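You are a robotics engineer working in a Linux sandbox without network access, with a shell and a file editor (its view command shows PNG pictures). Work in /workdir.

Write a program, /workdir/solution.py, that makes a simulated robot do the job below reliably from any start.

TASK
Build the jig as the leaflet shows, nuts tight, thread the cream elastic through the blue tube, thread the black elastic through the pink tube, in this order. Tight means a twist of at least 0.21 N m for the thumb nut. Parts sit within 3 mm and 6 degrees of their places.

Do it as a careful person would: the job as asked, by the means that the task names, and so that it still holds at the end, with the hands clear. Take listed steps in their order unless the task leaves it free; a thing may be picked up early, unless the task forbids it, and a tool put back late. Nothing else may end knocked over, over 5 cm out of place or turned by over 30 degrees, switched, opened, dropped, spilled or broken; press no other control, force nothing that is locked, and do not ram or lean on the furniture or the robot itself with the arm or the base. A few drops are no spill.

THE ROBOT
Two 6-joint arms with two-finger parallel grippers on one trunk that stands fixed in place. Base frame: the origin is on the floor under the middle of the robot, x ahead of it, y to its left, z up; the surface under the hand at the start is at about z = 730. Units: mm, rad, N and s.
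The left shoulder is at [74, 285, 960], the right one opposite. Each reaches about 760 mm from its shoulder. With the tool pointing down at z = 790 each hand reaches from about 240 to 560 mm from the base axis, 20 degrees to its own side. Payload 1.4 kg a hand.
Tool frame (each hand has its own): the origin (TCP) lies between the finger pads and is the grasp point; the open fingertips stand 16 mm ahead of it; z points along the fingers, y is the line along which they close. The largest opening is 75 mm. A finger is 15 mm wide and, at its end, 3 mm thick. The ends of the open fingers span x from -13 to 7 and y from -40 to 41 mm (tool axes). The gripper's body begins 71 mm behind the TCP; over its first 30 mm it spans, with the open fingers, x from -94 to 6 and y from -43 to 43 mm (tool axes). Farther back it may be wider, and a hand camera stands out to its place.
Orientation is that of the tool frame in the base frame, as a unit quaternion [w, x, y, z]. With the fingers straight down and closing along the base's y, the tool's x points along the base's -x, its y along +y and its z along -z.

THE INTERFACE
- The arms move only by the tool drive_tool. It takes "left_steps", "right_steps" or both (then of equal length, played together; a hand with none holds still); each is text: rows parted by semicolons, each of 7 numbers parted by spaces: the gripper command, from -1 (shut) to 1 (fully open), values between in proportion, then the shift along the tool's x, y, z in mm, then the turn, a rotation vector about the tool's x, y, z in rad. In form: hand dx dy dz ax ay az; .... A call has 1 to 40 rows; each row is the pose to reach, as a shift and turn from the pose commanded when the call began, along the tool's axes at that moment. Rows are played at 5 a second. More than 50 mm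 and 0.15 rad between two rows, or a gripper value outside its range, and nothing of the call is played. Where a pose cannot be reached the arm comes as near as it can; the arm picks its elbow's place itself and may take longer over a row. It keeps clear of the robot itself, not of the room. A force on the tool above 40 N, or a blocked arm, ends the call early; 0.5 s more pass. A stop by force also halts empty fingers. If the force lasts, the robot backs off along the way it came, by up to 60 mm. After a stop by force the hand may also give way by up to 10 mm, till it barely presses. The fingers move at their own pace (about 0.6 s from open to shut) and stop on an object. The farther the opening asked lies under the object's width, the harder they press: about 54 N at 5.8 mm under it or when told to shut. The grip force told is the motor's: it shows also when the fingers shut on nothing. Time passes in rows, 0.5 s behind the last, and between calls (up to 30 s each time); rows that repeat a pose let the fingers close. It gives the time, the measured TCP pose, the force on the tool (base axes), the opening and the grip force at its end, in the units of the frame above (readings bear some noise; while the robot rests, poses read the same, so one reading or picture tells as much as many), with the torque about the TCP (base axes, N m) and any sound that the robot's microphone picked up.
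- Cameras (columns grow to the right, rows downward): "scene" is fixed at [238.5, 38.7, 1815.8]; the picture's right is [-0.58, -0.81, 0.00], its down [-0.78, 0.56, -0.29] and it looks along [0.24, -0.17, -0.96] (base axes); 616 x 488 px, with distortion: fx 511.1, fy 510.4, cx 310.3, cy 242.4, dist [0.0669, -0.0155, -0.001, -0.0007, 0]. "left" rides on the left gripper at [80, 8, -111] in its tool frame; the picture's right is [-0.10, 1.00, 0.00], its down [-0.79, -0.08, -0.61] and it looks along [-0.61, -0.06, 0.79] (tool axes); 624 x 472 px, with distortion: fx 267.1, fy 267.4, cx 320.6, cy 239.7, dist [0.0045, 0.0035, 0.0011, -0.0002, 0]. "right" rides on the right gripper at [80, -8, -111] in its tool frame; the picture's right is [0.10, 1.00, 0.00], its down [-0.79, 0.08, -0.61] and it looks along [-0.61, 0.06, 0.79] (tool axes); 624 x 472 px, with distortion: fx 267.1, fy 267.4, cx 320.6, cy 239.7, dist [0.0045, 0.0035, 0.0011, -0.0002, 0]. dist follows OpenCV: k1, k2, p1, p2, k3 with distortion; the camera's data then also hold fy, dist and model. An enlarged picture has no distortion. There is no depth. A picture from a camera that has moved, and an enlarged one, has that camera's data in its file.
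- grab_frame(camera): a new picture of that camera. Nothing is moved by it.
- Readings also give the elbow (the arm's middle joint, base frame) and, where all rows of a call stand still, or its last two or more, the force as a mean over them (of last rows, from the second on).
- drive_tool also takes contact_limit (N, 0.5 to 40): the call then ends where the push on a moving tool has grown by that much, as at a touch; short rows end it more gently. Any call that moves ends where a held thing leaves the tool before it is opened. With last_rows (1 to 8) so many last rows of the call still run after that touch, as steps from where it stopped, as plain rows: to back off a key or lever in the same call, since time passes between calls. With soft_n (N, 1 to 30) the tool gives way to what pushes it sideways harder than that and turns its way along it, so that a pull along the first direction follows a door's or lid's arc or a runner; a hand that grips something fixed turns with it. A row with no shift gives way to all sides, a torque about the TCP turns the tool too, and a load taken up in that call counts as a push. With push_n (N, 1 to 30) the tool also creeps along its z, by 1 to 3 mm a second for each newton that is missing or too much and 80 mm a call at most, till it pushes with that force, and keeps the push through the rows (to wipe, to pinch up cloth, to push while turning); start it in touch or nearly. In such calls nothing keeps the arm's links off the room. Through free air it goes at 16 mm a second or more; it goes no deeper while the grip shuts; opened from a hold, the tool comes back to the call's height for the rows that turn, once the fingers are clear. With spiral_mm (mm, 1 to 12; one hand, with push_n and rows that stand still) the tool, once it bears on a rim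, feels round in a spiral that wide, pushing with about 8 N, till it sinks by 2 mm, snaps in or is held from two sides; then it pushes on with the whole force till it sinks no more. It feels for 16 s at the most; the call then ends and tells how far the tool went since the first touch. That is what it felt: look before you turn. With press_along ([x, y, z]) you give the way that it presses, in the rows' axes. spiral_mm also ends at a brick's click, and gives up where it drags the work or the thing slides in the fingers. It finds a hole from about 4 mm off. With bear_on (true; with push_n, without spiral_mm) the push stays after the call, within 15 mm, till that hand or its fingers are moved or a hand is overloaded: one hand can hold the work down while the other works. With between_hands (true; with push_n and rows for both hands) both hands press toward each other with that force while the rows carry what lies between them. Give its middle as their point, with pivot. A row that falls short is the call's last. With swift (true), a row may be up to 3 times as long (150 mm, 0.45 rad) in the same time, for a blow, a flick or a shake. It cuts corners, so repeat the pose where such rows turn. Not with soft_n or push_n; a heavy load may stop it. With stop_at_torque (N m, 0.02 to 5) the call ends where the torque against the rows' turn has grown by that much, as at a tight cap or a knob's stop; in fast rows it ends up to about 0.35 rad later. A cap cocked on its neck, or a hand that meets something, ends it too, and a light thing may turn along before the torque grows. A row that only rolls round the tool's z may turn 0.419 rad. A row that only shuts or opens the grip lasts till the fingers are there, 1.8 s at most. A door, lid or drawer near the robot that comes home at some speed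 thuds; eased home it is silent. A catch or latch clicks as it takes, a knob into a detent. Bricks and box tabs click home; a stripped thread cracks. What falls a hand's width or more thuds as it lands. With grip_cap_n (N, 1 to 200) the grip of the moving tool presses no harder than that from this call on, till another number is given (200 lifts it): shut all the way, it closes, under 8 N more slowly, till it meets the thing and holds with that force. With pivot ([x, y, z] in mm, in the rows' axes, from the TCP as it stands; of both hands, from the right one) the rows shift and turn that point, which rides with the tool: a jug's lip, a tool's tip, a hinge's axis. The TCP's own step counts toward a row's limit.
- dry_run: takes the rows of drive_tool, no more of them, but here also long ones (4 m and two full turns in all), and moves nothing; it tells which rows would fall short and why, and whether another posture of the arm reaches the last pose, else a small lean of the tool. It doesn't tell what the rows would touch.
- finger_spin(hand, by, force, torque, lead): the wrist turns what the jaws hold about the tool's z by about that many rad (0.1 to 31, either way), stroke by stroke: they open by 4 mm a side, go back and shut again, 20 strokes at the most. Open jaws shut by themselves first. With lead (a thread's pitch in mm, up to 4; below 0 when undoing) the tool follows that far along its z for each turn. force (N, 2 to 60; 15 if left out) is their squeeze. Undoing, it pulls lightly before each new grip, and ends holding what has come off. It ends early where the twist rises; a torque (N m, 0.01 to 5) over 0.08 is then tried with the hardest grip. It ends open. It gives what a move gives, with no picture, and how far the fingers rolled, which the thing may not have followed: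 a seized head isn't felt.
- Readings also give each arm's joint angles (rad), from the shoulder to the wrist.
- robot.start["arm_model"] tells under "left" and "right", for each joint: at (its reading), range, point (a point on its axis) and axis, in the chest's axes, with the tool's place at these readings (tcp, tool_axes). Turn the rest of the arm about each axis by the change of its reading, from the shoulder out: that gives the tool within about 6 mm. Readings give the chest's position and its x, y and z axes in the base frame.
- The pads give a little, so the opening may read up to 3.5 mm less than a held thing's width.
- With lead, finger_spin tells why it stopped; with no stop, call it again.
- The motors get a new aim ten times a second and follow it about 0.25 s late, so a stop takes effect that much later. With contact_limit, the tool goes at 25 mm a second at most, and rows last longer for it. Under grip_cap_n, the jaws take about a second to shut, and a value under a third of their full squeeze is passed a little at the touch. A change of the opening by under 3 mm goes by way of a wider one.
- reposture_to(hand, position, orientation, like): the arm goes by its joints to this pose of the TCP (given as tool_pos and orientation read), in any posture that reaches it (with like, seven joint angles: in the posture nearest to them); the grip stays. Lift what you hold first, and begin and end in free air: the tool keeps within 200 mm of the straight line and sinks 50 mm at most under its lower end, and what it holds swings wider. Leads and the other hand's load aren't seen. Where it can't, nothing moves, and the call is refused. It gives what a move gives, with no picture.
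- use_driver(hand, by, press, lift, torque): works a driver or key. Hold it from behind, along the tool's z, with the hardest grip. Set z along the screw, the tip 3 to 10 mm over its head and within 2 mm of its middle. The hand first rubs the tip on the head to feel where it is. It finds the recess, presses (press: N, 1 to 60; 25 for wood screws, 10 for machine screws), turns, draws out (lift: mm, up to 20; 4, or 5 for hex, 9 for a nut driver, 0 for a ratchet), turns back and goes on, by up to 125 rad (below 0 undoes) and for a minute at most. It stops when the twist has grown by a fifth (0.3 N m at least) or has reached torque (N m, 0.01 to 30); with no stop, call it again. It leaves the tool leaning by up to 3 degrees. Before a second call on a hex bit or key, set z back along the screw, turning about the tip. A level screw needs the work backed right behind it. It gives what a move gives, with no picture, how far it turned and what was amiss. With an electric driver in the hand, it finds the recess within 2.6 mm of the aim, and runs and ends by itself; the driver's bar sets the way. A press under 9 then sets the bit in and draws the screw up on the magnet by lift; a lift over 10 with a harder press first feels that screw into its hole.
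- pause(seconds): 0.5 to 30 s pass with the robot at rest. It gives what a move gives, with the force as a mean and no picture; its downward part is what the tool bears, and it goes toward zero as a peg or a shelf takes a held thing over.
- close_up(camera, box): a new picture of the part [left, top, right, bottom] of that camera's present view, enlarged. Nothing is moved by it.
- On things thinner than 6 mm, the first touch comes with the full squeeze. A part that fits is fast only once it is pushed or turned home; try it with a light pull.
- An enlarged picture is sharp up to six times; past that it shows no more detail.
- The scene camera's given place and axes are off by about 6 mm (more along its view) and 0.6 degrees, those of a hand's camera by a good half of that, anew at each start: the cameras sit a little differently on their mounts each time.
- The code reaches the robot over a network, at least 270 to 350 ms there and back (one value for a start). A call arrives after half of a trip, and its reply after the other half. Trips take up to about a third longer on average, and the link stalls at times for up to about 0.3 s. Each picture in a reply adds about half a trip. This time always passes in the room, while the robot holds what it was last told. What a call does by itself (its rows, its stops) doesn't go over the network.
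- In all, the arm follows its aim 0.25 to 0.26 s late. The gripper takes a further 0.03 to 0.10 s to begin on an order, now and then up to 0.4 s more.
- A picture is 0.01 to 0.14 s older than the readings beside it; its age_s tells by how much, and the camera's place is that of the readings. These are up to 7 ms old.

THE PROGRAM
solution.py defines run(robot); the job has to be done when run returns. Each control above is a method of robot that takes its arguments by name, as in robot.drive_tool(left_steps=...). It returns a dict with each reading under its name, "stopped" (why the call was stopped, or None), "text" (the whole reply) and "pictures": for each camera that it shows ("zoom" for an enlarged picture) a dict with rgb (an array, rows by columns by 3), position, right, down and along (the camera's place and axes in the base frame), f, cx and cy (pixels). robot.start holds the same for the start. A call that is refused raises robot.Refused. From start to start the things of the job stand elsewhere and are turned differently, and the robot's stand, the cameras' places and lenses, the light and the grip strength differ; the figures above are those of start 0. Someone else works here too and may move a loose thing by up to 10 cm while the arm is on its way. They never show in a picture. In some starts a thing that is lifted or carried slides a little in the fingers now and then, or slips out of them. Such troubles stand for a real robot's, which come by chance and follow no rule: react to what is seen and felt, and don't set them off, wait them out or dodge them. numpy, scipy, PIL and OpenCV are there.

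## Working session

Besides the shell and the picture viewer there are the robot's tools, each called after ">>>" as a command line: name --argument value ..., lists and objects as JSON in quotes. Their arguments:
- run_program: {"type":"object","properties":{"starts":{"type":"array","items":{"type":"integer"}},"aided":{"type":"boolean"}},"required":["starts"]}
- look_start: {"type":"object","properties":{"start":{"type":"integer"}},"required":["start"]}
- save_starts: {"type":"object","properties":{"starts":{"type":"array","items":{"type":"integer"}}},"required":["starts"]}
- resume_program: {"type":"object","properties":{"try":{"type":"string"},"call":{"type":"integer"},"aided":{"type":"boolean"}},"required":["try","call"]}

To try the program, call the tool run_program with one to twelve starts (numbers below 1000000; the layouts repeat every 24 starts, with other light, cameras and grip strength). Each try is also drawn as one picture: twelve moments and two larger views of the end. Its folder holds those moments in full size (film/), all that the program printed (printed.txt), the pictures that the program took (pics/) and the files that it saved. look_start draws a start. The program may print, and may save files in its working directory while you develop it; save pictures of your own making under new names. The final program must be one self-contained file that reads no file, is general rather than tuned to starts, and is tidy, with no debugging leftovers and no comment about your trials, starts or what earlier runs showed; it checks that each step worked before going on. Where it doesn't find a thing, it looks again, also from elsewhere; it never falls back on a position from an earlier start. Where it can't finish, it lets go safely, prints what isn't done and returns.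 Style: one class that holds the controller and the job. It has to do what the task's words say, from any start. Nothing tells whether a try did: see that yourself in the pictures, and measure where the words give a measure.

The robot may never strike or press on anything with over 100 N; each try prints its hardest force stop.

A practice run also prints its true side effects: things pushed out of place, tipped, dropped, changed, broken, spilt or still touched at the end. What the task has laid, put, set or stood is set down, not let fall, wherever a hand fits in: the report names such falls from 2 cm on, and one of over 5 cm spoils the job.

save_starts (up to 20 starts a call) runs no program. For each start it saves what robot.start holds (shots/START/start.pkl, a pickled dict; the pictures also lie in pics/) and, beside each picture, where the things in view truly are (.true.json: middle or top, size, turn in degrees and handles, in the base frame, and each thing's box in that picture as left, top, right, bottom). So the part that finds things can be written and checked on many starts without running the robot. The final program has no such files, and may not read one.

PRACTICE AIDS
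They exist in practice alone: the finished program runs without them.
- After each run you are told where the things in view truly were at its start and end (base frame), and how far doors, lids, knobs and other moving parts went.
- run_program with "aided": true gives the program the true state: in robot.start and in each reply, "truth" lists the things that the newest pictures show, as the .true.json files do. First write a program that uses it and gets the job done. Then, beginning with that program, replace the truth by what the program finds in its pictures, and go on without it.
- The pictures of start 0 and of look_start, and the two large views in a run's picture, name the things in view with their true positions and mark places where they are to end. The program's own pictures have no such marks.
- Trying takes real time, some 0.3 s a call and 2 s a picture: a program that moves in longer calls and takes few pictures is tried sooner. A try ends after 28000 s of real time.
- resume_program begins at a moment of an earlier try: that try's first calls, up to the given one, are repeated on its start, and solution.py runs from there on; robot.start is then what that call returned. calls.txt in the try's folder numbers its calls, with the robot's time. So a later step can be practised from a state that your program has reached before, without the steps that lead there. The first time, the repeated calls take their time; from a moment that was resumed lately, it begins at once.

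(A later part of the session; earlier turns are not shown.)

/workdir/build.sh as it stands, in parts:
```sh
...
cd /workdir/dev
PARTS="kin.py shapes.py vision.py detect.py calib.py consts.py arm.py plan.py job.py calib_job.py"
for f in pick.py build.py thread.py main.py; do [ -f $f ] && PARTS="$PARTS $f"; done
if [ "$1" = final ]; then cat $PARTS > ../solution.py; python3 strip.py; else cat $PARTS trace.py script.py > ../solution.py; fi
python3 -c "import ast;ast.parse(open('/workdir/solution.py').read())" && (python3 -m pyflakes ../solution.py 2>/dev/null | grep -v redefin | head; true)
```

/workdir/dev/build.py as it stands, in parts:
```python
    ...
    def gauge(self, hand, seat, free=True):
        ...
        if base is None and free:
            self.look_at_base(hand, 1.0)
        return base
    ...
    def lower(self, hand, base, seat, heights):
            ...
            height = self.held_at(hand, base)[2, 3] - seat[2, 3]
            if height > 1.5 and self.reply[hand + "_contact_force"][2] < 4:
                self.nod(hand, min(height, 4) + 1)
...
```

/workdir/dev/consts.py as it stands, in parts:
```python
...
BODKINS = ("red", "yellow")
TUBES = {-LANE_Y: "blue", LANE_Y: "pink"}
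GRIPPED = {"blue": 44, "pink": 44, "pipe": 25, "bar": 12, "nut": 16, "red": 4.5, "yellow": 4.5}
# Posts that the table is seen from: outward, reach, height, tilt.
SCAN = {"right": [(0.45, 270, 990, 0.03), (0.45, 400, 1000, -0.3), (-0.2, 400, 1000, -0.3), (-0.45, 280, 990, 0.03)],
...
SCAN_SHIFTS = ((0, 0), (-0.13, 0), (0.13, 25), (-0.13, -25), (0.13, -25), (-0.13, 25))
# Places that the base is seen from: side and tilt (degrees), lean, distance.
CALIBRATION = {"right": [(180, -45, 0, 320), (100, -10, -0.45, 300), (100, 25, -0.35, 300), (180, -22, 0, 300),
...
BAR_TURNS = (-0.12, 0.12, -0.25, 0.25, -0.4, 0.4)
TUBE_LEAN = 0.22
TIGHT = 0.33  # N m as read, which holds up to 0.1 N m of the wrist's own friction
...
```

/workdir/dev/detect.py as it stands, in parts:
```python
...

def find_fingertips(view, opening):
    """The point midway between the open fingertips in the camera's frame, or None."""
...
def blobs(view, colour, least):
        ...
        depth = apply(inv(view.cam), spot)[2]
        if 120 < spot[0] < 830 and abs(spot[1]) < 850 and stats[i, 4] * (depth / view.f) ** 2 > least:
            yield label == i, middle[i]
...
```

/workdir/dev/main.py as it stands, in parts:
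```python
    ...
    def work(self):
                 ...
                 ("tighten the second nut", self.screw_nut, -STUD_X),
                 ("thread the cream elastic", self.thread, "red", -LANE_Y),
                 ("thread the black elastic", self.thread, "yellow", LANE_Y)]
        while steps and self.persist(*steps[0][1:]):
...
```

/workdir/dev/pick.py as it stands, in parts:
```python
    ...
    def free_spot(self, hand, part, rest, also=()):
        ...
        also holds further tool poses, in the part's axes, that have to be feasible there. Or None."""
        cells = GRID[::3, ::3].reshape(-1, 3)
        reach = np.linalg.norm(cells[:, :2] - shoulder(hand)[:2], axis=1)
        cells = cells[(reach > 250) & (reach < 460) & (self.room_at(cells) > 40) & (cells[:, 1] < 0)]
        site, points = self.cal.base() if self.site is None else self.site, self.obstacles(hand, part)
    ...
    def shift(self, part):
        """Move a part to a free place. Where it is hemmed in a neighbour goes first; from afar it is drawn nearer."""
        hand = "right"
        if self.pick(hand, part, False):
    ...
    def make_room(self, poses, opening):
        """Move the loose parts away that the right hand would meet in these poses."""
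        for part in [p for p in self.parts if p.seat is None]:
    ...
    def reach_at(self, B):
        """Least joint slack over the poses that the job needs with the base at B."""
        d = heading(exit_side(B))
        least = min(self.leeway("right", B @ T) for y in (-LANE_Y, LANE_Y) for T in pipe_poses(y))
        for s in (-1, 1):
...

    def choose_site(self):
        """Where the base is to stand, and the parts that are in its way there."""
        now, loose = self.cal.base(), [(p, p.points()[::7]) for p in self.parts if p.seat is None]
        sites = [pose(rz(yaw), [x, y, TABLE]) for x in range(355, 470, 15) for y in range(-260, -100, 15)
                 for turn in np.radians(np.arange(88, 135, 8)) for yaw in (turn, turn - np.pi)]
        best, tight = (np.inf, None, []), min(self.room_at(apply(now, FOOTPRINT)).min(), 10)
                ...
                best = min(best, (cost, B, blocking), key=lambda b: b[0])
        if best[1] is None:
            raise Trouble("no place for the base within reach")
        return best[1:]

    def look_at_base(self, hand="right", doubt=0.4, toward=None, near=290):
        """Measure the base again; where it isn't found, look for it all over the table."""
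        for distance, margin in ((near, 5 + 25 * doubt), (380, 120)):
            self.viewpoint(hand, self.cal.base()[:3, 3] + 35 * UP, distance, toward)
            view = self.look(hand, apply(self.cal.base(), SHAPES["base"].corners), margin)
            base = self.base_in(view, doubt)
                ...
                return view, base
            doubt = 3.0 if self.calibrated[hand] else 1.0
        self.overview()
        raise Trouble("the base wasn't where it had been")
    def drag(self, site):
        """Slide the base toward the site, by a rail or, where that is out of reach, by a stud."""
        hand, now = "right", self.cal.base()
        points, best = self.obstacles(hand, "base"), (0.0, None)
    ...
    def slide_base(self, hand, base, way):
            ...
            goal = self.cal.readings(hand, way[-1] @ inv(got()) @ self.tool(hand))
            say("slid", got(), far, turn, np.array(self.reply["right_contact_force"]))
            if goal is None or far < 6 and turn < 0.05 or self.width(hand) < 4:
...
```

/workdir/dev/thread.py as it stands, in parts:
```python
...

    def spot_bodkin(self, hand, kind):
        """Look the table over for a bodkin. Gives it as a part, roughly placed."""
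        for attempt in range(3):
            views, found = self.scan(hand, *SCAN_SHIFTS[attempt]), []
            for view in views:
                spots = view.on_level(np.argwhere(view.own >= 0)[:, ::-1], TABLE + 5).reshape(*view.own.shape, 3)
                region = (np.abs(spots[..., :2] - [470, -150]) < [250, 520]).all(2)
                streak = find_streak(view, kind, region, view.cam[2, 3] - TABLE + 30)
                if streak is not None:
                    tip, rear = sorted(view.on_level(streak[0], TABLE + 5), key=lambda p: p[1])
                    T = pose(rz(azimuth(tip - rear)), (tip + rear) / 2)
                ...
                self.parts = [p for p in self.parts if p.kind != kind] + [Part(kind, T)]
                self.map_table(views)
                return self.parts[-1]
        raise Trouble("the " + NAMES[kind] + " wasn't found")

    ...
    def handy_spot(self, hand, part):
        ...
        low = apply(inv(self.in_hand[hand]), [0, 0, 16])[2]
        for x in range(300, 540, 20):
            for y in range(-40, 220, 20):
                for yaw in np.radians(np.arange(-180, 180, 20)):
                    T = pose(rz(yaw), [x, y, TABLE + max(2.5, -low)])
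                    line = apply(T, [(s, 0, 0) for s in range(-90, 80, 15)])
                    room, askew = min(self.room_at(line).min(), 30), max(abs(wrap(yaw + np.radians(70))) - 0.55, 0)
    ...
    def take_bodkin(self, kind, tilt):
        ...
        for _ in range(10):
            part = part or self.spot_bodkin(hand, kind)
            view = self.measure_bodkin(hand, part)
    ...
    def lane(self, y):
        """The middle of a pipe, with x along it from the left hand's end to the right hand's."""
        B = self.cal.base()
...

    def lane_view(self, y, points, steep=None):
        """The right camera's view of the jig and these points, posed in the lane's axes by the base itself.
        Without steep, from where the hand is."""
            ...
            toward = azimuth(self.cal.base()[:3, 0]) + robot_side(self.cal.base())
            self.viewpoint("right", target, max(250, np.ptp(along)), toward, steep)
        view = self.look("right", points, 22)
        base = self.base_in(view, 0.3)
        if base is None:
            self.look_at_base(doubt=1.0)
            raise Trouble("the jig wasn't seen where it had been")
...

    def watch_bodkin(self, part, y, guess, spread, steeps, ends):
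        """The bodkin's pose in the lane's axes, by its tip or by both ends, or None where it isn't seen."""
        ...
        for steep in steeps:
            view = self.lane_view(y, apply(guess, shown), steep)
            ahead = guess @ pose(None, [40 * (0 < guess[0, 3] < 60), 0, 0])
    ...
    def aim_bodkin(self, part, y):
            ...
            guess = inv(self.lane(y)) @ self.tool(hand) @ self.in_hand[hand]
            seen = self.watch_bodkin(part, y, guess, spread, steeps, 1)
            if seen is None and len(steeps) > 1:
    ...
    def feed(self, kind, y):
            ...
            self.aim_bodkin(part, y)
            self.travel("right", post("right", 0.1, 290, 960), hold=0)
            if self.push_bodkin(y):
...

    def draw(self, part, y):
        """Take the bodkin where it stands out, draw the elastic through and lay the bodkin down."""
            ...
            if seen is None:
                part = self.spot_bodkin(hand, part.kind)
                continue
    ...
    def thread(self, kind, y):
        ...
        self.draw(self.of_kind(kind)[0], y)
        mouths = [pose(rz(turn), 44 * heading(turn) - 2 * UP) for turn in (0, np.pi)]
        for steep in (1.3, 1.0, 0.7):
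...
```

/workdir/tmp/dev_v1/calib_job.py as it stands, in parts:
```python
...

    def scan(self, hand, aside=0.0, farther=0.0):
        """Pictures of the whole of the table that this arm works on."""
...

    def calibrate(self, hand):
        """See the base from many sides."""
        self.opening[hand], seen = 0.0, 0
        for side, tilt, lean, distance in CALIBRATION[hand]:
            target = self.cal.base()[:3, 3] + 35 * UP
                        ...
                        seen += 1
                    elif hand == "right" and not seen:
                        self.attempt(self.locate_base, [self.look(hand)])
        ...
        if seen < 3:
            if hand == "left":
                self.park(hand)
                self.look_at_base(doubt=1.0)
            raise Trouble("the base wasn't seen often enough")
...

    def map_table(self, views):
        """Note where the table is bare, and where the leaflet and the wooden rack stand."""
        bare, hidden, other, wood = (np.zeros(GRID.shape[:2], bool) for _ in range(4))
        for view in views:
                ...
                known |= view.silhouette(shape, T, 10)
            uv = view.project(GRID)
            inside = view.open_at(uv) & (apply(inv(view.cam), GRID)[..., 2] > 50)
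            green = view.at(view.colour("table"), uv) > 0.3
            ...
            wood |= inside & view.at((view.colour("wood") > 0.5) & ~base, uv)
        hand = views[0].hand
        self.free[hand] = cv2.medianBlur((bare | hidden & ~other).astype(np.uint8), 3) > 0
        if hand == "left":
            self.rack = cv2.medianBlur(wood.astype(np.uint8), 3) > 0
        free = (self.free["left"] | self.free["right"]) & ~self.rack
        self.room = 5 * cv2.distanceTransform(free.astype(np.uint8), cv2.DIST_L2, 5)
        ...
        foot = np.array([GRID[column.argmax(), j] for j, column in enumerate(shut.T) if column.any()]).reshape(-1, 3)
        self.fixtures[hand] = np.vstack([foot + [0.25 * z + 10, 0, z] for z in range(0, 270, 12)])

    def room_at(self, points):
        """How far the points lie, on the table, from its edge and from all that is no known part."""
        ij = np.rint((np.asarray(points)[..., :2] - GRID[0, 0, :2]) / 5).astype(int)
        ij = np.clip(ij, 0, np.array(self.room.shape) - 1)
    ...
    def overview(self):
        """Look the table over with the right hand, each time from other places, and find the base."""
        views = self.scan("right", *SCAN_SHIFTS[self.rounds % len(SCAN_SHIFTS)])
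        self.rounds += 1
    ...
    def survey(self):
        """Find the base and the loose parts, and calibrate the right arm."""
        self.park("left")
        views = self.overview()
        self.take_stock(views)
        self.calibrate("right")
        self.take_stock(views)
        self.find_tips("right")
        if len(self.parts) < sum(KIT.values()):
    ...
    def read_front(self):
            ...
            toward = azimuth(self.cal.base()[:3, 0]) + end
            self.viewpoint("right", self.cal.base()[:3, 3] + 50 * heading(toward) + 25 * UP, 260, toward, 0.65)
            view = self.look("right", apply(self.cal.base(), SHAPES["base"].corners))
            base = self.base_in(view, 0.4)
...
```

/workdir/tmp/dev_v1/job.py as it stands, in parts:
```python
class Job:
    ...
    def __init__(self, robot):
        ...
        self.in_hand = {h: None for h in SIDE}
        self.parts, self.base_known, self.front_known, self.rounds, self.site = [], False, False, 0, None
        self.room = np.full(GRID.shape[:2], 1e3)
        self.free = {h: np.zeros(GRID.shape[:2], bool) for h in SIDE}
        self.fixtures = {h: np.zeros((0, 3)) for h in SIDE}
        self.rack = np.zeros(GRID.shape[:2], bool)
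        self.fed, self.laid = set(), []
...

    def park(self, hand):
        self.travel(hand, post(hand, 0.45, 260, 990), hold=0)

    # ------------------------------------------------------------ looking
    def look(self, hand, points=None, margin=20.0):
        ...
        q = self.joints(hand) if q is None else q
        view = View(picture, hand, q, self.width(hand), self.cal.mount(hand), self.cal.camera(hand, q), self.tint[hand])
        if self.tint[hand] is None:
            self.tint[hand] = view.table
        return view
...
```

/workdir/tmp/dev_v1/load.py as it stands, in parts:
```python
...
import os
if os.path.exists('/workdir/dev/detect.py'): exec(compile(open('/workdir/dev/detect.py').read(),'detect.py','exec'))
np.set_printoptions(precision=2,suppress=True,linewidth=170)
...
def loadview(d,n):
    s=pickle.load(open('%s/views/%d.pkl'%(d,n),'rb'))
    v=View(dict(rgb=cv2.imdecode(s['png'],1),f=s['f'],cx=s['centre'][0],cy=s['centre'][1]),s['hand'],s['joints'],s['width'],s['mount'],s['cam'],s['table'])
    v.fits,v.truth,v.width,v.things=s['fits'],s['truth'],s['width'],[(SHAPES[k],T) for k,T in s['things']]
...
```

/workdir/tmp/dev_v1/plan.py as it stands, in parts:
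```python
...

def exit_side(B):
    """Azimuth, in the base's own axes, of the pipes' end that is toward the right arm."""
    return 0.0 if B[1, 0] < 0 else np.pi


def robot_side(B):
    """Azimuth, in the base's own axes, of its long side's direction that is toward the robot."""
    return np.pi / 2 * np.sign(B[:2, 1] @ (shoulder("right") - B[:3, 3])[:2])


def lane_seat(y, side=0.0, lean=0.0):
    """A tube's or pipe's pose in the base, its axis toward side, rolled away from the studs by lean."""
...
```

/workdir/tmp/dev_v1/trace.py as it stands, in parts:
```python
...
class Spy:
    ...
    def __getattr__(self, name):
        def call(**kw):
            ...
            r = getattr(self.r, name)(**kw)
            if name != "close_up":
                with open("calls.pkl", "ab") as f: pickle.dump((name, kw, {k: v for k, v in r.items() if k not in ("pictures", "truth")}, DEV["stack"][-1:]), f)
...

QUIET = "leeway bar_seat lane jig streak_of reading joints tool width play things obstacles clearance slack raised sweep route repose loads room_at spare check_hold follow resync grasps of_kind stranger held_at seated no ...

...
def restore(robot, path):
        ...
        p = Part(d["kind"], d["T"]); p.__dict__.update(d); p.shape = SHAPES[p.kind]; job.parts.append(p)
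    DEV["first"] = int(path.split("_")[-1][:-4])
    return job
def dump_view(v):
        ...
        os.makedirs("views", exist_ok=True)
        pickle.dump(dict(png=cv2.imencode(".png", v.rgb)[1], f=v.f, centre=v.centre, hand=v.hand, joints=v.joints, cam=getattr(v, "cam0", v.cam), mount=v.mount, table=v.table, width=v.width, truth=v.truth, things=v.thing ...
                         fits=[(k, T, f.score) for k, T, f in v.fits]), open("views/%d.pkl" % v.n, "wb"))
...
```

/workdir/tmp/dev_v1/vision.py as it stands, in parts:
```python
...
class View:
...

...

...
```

View /workdir/tmp/m.png

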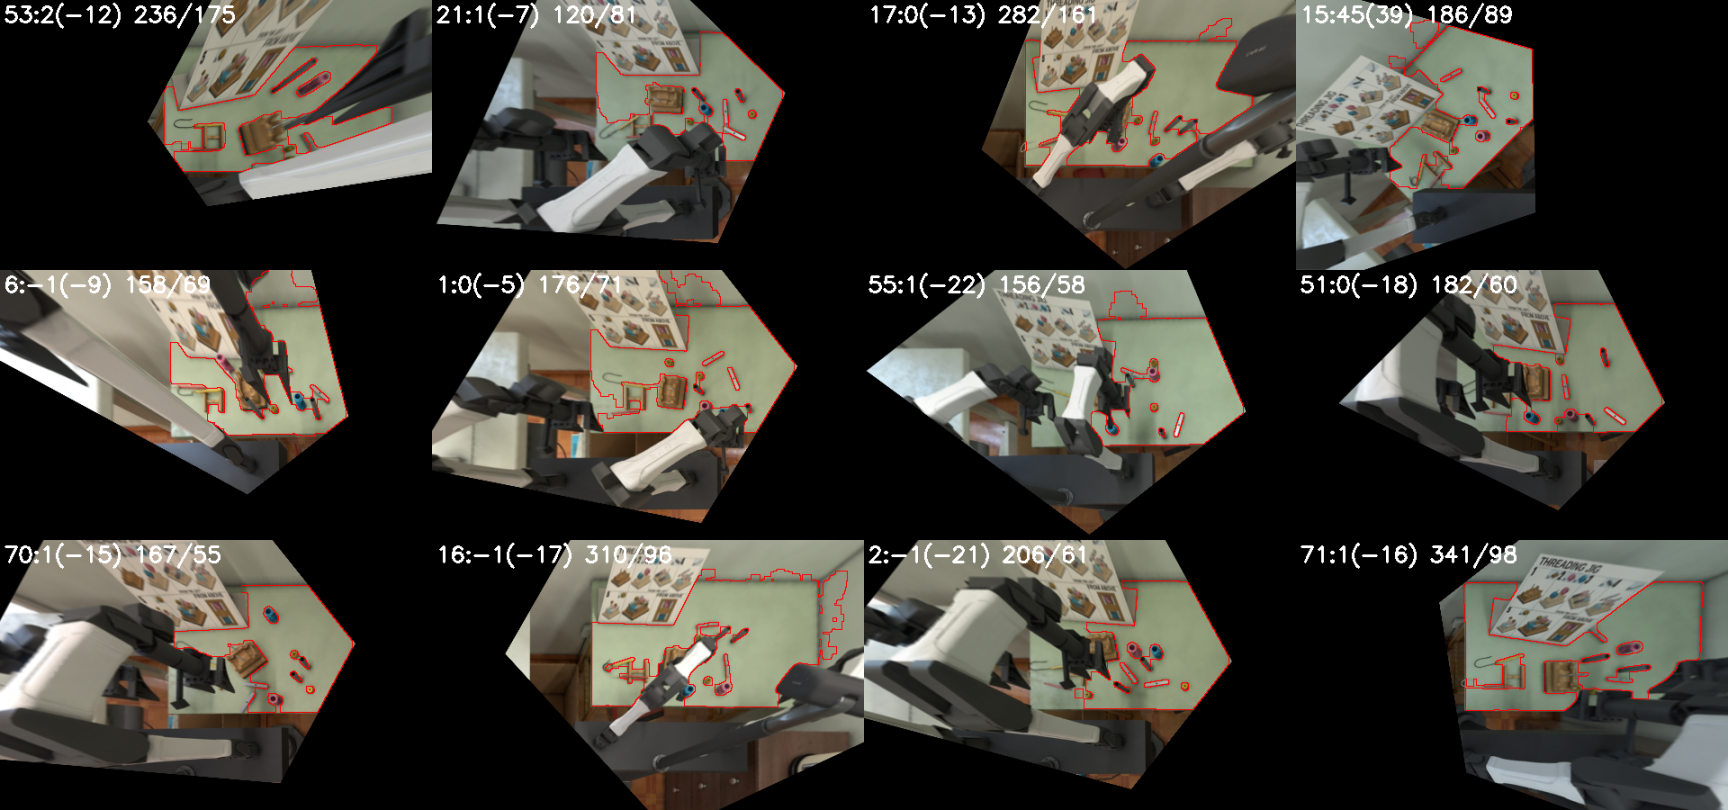

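```bash
cd /workdir/dev; python3 - <<'E'
from ed import *
import re
# --- vision / detect
sub('vision.py','''    """One undistorted picture of a hand camera. cam is the camera's pose in the base frame."""

    def __init__(self, picture, hand, joints, opening, mount, cam, table=None):''','''    """One undistorted picture of a hand camera. cam is the camera's pose, frame that of the table's axes."""

    def __init__(self, picture, hand, joints, opening, mount, cam, table=None, frame=np.eye(4)):''')
sub('vision.py','''self.hand, self.joints, self.cam, self.mount = hand, joints, cam, mount''','''self.hand, self.joints, self.cam, self.mount, self.frame = hand, joints, cam, mount, frame''')
sub('vision.py','''        spot = self.on_level(uv, TABLE)
        middle = (np.abs(spot[:, :2] - [460, -200]) < [190, 420]).all(1)
''','''        middle = self.within(self.on_level(uv, TABLE), (270, 650), (-620, 220))
''')
sub('vision.py','''    def open_at(self''','''    def within(self, points, depths, sides):
        """Which points lie in these ranges of the table's x and y."""
        x, y = np.moveaxis(apply(inv(self.frame), points), -1, 0)[:2]
        return (depths[0] < x) & (x < depths[1]) & (sides[0] < y) & (y < sides[1])

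    def open_at(self''')
sub('detect.py','''if 120 < spot[0] < 830 and abs(spot[1]) < 850 and stats''','''if view.within(spot, (120, 830), (-850, 850)) and stats''')
sub('detect.py','''def find_fingertips''','''def table_heading(picture):
    """The azimuth in which the green table runs away from its near edge, from a picture of the scene camera."""
    spots = np.stack(np.meshgrid(np.arange(-300, 1200, 5.0), np.arange(-1200, 1200, 5.0), [TABLE]), -1)[:, :, 0]
    near = apply(inv(camera_pose(picture)), spots)
    uv = picture["f"] * near[..., :2] / np.maximum(near[..., 2:], 1) + [picture["cx"], picture["cy"]]
    rgb = cv2.remap(cv2.blur(picture["rgb"], (3, 3)), uv.astype(np.float32), None, cv2.INTER_LINEAR)
    log, lit = np.log(rgb + 10.0), rgb[..., 1] > 45
    tint = log[..., [0, 2]] - log[..., 1:2]
    green = lit & (tint.sum(2) < np.percentile(tint[lit].sum(1), 15))
    for _ in range(3):
        green = lit & (np.abs(tint - np.median(tint[green], 0)).max(2) < 0.06)
    _, label, stats, _ = cv2.connectedComponentsWithStats(
        cv2.morphologyEx(green.astype(np.uint8), cv2.MORPH_OPEN, np.ones((9, 9), np.uint8)))
    green = ((stats[label, 4] > 0.15 * stats[1:, 4].max()) & (label > 0)).astype(np.uint8)
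    rim = green > cv2.erode(green, np.ones((3, 3), np.uint8))
    in_sight = cv2.erode(rgb.any(2).astype(np.uint8), np.ones((7, 7), np.uint8))[rim] > 0

    def on_edges(a):
        along = spots[rim] @ np.array([heading(a + k * np.pi / 2) for k in range(4)]).T
        return (along > np.percentile(along, 99.5, 0) - 10)[in_sight].sum()

    return max(azimuth(spots[green > 0].mean(0)) + np.radians(np.arange(6, 58)), key=on_edges)


def find_fingertips''')
# --- consts
cut('consts.py','# Posts that the table','SCAN_SHIFTS','''# Spots, in the table's axes, that a hand looks at to see the kit's side of the table, or the bodkins' side.
SCAN = {"kit": [(420, -475), (600, -560), (650, -180), (420, -125)], "bodkins": [(460, 300), (635, 125), (400, 40)]}
''')
cut('consts.py','# Places that the base is seen from','LEEWAYS','''# Places that the base is seen from, by the building arm and by the other: side and tilt (degrees), lean, distance.
NEAR_SIGHTS = [(180, -45, 0, 320), (100, -10, -0.45, 300), (100, 25, -0.35, 300), (180, -22, 0, 300),
               (260, -10, 0.45, 300), (260, 25, 0.35, 300)]
FAR_SIGHTS = [(140, -22, -0.35, 300), (100, -35, -0.35, 300), (240, -10, 0.7, 300), (200, -58, 0.35, 310),
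              (240, -58, 0.1, 320), (120, -20, -0.7, 460), (240, -50, 0.7, 520), (235, -58, 0.7, 440)]
''')
# --- plan
cut('plan.py','def exit_side','def lane_seat','''def exit_side(B):
    """Azimuth, in the base's own axes, of the pipes' end that is toward the robot's right."""
    return 0.0 if B[1, 0] < 0 else np.pi


def robot_side(B):
    """Azimuth, in the base's own axes, of its long side's direction that is toward the robot."""
    return -np.pi / 2 * np.sign(B[:2, 1] @ B[:2, 3])


''')
# --- job
sub('job.py','''        self.parts, self.base_known''','''        self.frame, self.builder, self.pull = np.eye(4), "right", 270
        self.parts, self.base_known''')
sub('job.py','''        self.free = {h: np.zeros(GRID.shape[:2], bool) for h in SIDE}
        self.fixtures = {h: np.zeros((0, 3)) for h in SIDE}
''','''        self.free = {area: np.zeros(GRID.shape[:2], bool) for area in SCAN}
        self.fixtures = {area: np.zeros((0, 3)) for area in SCAN}
''')
sub('job.py','''    def park(self, hand):
        self.travel(hand, post(hand, 0.45, 260, 990), hold=0)
''','''    def park(self, hand, outward=0.45, reach=260, height=990):
        self.travel(hand, post(hand, outward - SIDE[hand] * azimuth(self.frame[:3, 0]), reach, height), hold=0)
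''')
sub('job.py','''        view = View(picture, hand, q, self.width(hand), self.cal.mount(hand), self.cal.camera(hand, q), self.tint[hand])
''','''        view = View(picture, hand, q, self.width(hand), self.cal.mount(hand), self.cal.camera(hand, q),
                    self.tint[hand], self.frame)
''')
# --- calib_job
cut('calib_job.py','    def scan(','    def calibrate','''    def face_table(self):
        """Find which way the table lies. The arm that is nearer to the kit's side of it builds the jig."""
        self.frame = pose(rz(table_heading(self.robot.grab_frame(camera="scene")["pictures"]["scene"])))
        self.builder = min(SIDE, key=lambda h: bearing(h, apply(self.frame, [500, -250, TABLE]))[1])

    def scan(self, hand, area, aside=0.0, farther=0.0):
        """Pictures of the whole of that area of the table."""
        self.opening[hand], views = 0.0, []
        for spot in SCAN[area]:
            ahead, far = bearing(hand, apply(self.frame, [*spot, TABLE]))
            reach, tilt = (np.interp(far, (200, 400, 600), v) for v in ((260, 275, 400), (0.35, 0.03, -0.31)))
            self.travel(hand, post(hand, aside - SIDE[hand] * ahead, reach + farther, 995, tilt))
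            views.append(self.look(hand))
        return views

''')
sub('calib_job.py','in CALIBRATION[hand]:','in NEAR_SIGHTS if hand == self.builder else FAR_SIGHTS:')
sub('calib_job.py','elif hand == "right" and not seen:','elif hand == self.builder and not seen:')
sub('calib_job.py','''            if hand == "left":
                self.park(hand)''','''            if hand != self.builder:
                self.park(hand)''')
sub('calib_job.py','''        self.map_table(views)

    def of_kind''','''        self.map_table(views, "kit")

    def of_kind''')
sub('calib_job.py','''    def map_table(self, views):
        """Note where the table is bare, and where the leaflet and the wooden rack stand."""
''','''    def map_table(self, views, area):
        """Note where that area of the table is bare, and where the leaflet and the wooden rack stand."""
        grid = apply(self.frame, GRID)
''')
sub('calib_job.py','view.project(GRID)','view.project(grid)')
sub('calib_job.py','apply(inv(view.cam), GRID)','apply(inv(view.cam), grid)')
sub('calib_job.py','''        hand = views[0].hand
        self.free[hand] =''','''        self.free[area] =''')
sub('calib_job.py','''        if hand == "left":
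            self.rack''','''        if area == "bodkins":
            self.rack''')
sub('calib_job.py','(self.free["left"] | self.free["right"])','(self.free["kit"] | self.free["bodkins"])')
sub('calib_job.py','self.fixtures[hand] = np.vstack([foot + [0.25 * z + 10, 0, z] for z in range(0, 270, 12)])','self.fixtures[area] = apply(self.frame, np.vstack([foot + [0.25 * z + 10, 0, z] for z in range(0, 270, 12)]))')
sub('calib_job.py','np.rint((np.asarray(points)[..., :2] - GRID[0, 0, :2]) / 5)','np.rint((apply(inv(self.frame), points)[..., :2] - GRID[0, 0, :2]) / 5)')
sub('calib_job.py','''"""Look the table over with the right hand, each time from other places, and find the base."""
        views = self.scan("right", *''','''"""Look the kit over, each time from other places, and find the base."""
        views = self.scan(self.builder, "kit", *''')
sub('calib_job.py','''and calibrate the right arm."""
        self.park("left")''','''and calibrate the building arm."""
        self.face_table()
        self.park(OTHER[self.builder])''')
sub('calib_job.py','self.calibrate("right")','self.calibrate(self.builder)')
sub('calib_job.py','self.find_tips("right")','self.find_tips(self.builder)')
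sub('calib_job.py','''            self.viewpoint("right", self.cal.base()[:3, 3] + 50 * heading(toward) + 25 * UP, 260, toward, 0.65)
            view = self.look("right", apply(''','''            self.viewpoint(self.builder, self.cal.base()[:3, 3] + 50 * heading(toward) + 25 * UP, 260, toward, 0.65)
            view = self.look(self.builder, apply(''')
sub('calib_job.py','''self.park(hand)
                self.look_at_base(doubt=1.0)''','''self.park(hand)
                self.look_at_base(self.builder)''')
# --- pick
sub('pick.py','''        cells = GRID[::3, ::3].reshape(-1, 3)
''','''        cells = apply(self.frame, GRID[::3, ::3][GRID[::3, ::3, 1] < 0])
''')
sub('pick.py',' & (self.room_at(cells) > 40) & (cells[:, 1] < 0)]',' & (self.room_at(cells) > 40)]')
sub('pick.py','hand = "right"','hand = self.builder',0)
sub('pick.py','that the right hand would meet','that the building hand would meet')
cut('pick.py','        d = heading(exit_side(B))\n        least','    def choose_site','''        hand, d = self.builder, heading(exit_side(B))
        least = min(self.leeway(hand, B @ T) for y in TUBES for T in pipe_poses(y))
        for s in (-1, 1):
            if least > 0:
                lane = s * LANE_Y * np.array([0, 1, 0])
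                turning = [pose(hand_frame(robot_side(B) + a), [s * STUD_X, 0, 135]) for a in (-1, 0, 1)]
                feeding = [pose(hand_frame(azimuth(-d), -0.6), lane - x * d + 75 * UP) for x in (50, 205)]
                drawing = [pose(hand_frame(azimuth(-d), -0.1), lane + x * d + 62 * UP) for x in (62, self.pull)]
                laying = max(min(self.leeway(hand, B @ T) for T in tube_poses(s * LANE_Y, a)) for a in (0, np.pi))
                least = min(least, laying, *(self.slack(hand, B @ T) for T in turning),
                            *(self.leeway("left", B @ T) for T in feeding),
                            *(self.leeway(hand, B @ T) for T in drawing))
        return least

    def on_table(self, B, margin):
        """Whether the base at B, and the strip where the bodkins come out, lie on bare table."""
        strip = [x * heading(exit_side(B)) + [0, y, 0] for x in (100, 200, max(self.pull + 30, 245)) for y in TUBES]
        return self.room_at(apply(B, np.vstack([FOOTPRINT, strip]))).min() >= margin

''')
sub('pick.py','''        sites = [pose(rz(yaw), [x, y, TABLE]) for x in range(355, 470, 15) for y in range(-260, -100, 15)
                 for turn in np.radians(np.arange(88, 135, 8)) for yaw in (turn, turn - np.pi)]''','''        sites = [self.frame @ pose(rz(yaw), [x, y, TABLE]) for x in range(355, 520, 15) for y in range(-260, -100, 15)
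                 for turn in np.radians(np.arange(56, 135, 8)) for yaw in (turn, turn - np.pi)]''')
sub('pick.py','''        if best[1] is None:
            raise Trouble("no place for the base within reach")''','''        if best[1] is None:
            self.pull = SHORT_PULL
            raise Trouble("no place for the base within reach")''')
sub('pick.py','def look_at_base(self, hand="right", doubt=0.4, toward=None, near=290):','def look_at_base(self, hand):')
sub('pick.py','''        for distance, margin in ((near, 5 + 25 * doubt), (380, 120)):
            self.viewpoint(hand, self.cal.base()[:3, 3] + 35 * UP, distance, toward)
''','''        for distance, margin, doubt in ((290, 30, 1.0), (380, 120, 3.0 if self.calibrated[hand] else 1.0)):
            self.viewpoint(hand, self.cal.base()[:3, 3] + 35 * UP, distance)
''')
sub('pick.py','''            doubt = 3.0 if self.calibrated[hand] else 1.0
''','')
sub('pick.py','hand, now = "right", self.cal.base()','hand, now = self.builder, self.cal.base()')
sub('pick.py','self.reply["right_contact_force"]','self.reply[hand + "_contact_force"]')
sub('pick.py','self.look_at_base(doubt=1.0)','self.look_at_base(self.builder)')
# --- build
sub('build.py','self.look_at_base(hand, 1.0)','self.look_at_base(hand)')
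sub('build.py','self.look_at_base(doubt=1.0)','self.look_at_base(self.builder)')
sub('build.py','self.reply["right_contact_force"]','self.reply[hand + "_contact_force"]')
sub('build.py','"right"','self.builder',0)
sub('job.py','np.eye(4), "right", 270','np.eye(4), "right", LONG_PULL')
sub('consts.py','TUBE_LEAN =','''# How far from the jig's middle the arm has to reach to draw a bodkin out in one pull, and in two.
LONG_PULL, SHORT_PULL = 270, 130
TUBE_LEAN =''')
# --- thread
sub('thread.py','''    def spot_bodkin(self, hand, kind):
        """Look the table over for a bodkin. Gives it as a part, roughly placed."""''','''    def spot_bodkin(self, hand, kind, area):
        """Look that area of the table over for a bodkin. Gives it as a part, roughly placed."""''')
sub('thread.py','self.scan(hand, *SCAN_SHIFTS','self.scan(hand, area, *SCAN_SHIFTS')
sub('thread.py','region = (np.abs(spots[..., :2] - [470, -150]) < [250, 520]).all(2)','region = view.within(spots, (220, 720), (-670, 370))')
sub('thread.py','key=lambda p: p[1])','key=lambda p: p @ self.frame[:3, 1])')
sub('thread.py','self.map_table(views)','self.map_table(views, area)')
sub('thread.py','part or self.spot_bodkin(hand, kind)','part or self.spot_bodkin(hand, kind, "bodkins")')
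sub('thread.py','self.spot_bodkin(hand, part.kind)','self.spot_bodkin(hand, part.kind, "kit")')
sub('thread.py','''        for x in range(300, 540, 20):
            for y in range(-40, 220, 20):
                for yaw in np.radians(np.arange(-180, 180, 20)):
                    T = pose(rz(yaw), [x, y, TABLE + max(2.5, -low)])
''','''        for x in range(300, 680, 20):
            for y in range(-40, 220, 20):
                spot = apply(self.frame, [x, y, TABLE + max(2.5, -low)])
                for yaw in np.radians(np.arange(-180, 180, 20)) if 290 < spot[0] < 530 else ():
                    T = pose(rz(yaw), spot)
''')
sub('thread.py','''    def lane_view(self, y, points, steep=None):
        """The right camera's view''','''    def lane_view(self, hand, y, points, steep=None):
        """That camera's view''')
sub('thread.py','self.viewpoint("right", target','self.viewpoint(hand, target')
sub('thread.py','self.look("right", points, 22)','self.look(hand, points, 22)')
sub('thread.py','self.look_at_base(doubt=1.0)','self.look_at_base(hand)')
sub('thread.py','def watch_bodkin(self, part, y,','def watch_bodkin(self, hand, part, y,')
sub('thread.py','self.lane_view(y,','self.lane_view(hand, y,',0)
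sub('thread.py','self.watch_bodkin(part, y, guess, spread','self.watch_bodkin("right", part, y, guess, spread')
sub('thread.py','self.travel("right", post("right", 0.1, 290, 960), hold=0)','self.park("right", 0.1, 290, 960)')
sub('thread.py',"with x along it from the left hand's end to the right hand's.","with x along it the way that the bodkin goes.")
cut('thread.py','    def draw(self','        mouths = [pose','''    def drawing_grasps(self, hand, part, y):
        """Ways to take a bodkin that stands out of the pipe at y; it costs where a pull would end short."""
        seen, grasps = inv(self.lane(y)) @ part.T, []
        along = self.lane(y) if seen[0, 3] < 80 else part.T
        for farther in (0, 3, 6, 9, 20):
            place = max(57 - seen[0, 3], -20 if self.pull == LONG_PULL else -55) + farther
            for tilt in (0.1, 0, -0.1, -0.2, -0.35, -0.5) if place < 60 or not farther else ():
                R = hand_frame(azimuth(-along[:3, 0]), tilt - np.arcsin(along[2, 0]))
                G = pose(R, apply(part.T, [place, 0, 0]) - R @ [0, 0, 9])
                G = moved(G, max(TABLE + 15 - G[2, 3], 0) * UP)
                way = self.pull_way(hand, y, seen, inv(G) @ part.T)
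                if len(way) > 2:
                    grasps.append((G, 23, 10 * abs(tilt) + 0.5 * farther + 0.3 * (DRAWN - way[-1][0, 3])))
        return grasps

    def pull_way(self, hand, y, seen, grip):
        """The bodkin's poses in the lane's axes, out of the pipe and down on the table, as far as the arm reaches."""
        low = max(-apply(inv(grip), [0, 0, 16])[2], 0)
        way = [pose(None, [x, 0, -3]) for x in np.arange(seen[0, 3] + 8, 135, 14.0)]
        way += straight(way[-1] if way else seen, pose(None, [DRAWN, 0, low - AXIS_Z]), 12)
        reached = [self.slack(hand, self.lane(y) @ moved(T, 8 * UP) @ inv(grip)) > 0.04 for T in way]
        return way if all(reached) else [T for T in way[:reached.index(False)] if T[0, 3] < 95]

    def draw(self, part, y):
        """Take the bodkin where it stands out, draw the elastic through and lay the bodkin down."""
        hand = self.builder
        for steeps in ((1.2, 0.55), (1.2, 0.55), (1.2, 0.55), (1.35, 0.85)) * 2:
            guess = inv(self.lane(y)) @ part.T
            inside = guess[0, 3] < 40
            if inside:
                guess = pose(None, [guess[0, 3], 0, -7])
            spread = [20, 2, 1.5, 0.02, 0.02] if inside else [40, 10, 15, 0.25, 0.2]
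            seen = self.watch_bodkin(hand, part, y, guess, spread, steeps, 1 if inside else 2)
            if inside and (seen is None or seen[0, 3] < -8):
                self.fed.remove(part.kind)
                raise Trouble("the " + NAMES[part.kind] + " doesn't stand out of the pipe")
            if seen is None:
                part = self.spot_bodkin(hand, part.kind, "kit")
                continue
            part.T = self.lane(y) @ seen
            if seen[0, 3] > DRAWN - 25:
                return
            choice = self.best_grasp(hand, self.drawing_grasps(hand, part, y), self.obstacles(hand, part), 60)
            if choice is None or choice[0] < 1:
                raise Trouble("the " + NAMES[part.kind] + " can't be reached")
            _, G, self.opening[hand] = choice
            grip = inv(self.lane(y)) @ G
            self.travel(hand, moved(G, 60 * UP), hold=3)
            view = self.lane_view(hand, y, apply(seen, [[85, 0, 0]]))
            L = level(self.cal.camera(hand, view.joints) @ inv(view.cam), self.lane(y))
            part.T = L @ seen
            if self.close_on(hand, part, L @ grip, 2 * UP):
                way = self.pull_way(hand, y, seen, self.in_hand[hand])
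                self.follow(hand, [L @ T @ inv(self.in_hand[hand]) for T in way], touching=True, hold=3)
                self.check_hold(hand)
                self.let_go(hand, 26, 60 * UP)
        raise Trouble("the " + NAMES[part.kind] + " couldn't be drawn through")

    def thread(self, y):
        """Thread the elastic that belongs there through the lane at y, and see that it hangs out of both ends."""
        hand, other, kind = self.builder, OTHER[self.builder], THREADS[y]
        if not self.calibrated[other]:
            self.park(hand)
            self.calibrate(other)
            if other == "left":
                self.find_tips(other)
        if kind not in self.fed:
            self.feed(kind, y)
        self.park(other)
        self.draw(self.of_kind(kind)[0], y)
''')
sub('consts.py','''TUBES = {-LANE_Y: "blue", LANE_Y: "pink"}''','''TUBES, THREADS = {-LANE_Y: "blue", LANE_Y: "pink"}, {-LANE_Y: "red", LANE_Y: "yellow"}''')
sub('consts.py','''LONG_PULL, SHORT_PULL = 270, 130
''','''LONG_PULL, SHORT_PULL = 270, 130
DRAWN = 175  # from the jig's middle to that of a bodkin that has drawn its elastic through
''')
sub('main.py','self.thread, "red", -LANE_Y','self.thread, -LANE_Y')
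sub('main.py','self.thread, "yellow", LANE_Y','self.thread, LANE_Y')
sub('trace.py','''    DEV["first"] =''','''    if "frame" not in job.__dict__:
        job.frame, job.builder, job.pull = np.eye(4), "right", LONG_PULL
        job.free = {"kit": job.free["right"], "bodkins": job.free["left"]}; job.fixtures = {"kit": job.fixtures["right"], "bodkins": job.fixtures["left"]}
    DEV["first"] =''')
sub('trace.py','QUIET = "leeway','QUIET = "pull_way drawing_grasps blank_nuts leeway')
sub('trace.py','if name != "close_up":','if name not in ("close_up", "grab_frame"):')
sub('trace.py','table=v.table,','table=v.table, frame=v.frame,')
sub('load.py',"s['cam'],s['table'])","s['cam'],s['table'],s.get('frame',np.eye(4)))")
E
cd ..; ./build.sh final; python3 dev/lint.py; awk 'length>120{print FILENAME":"FNR": "length}' solution.py; grep -n 'look_at_base' solution.py; cp tmp/final_v1.py solution.py
```

```text
attrs set()
imports ok
1511:                self.look_at_base(self.builder)
1998:    def look_at_base(self, hand):
2082:                self.look_at_base(self.builder)
2116:            self.look_at_base(hand)
2156:                view, base = self.look_at_base(self.builder)
2653:            self.look_at_base(hand)
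```

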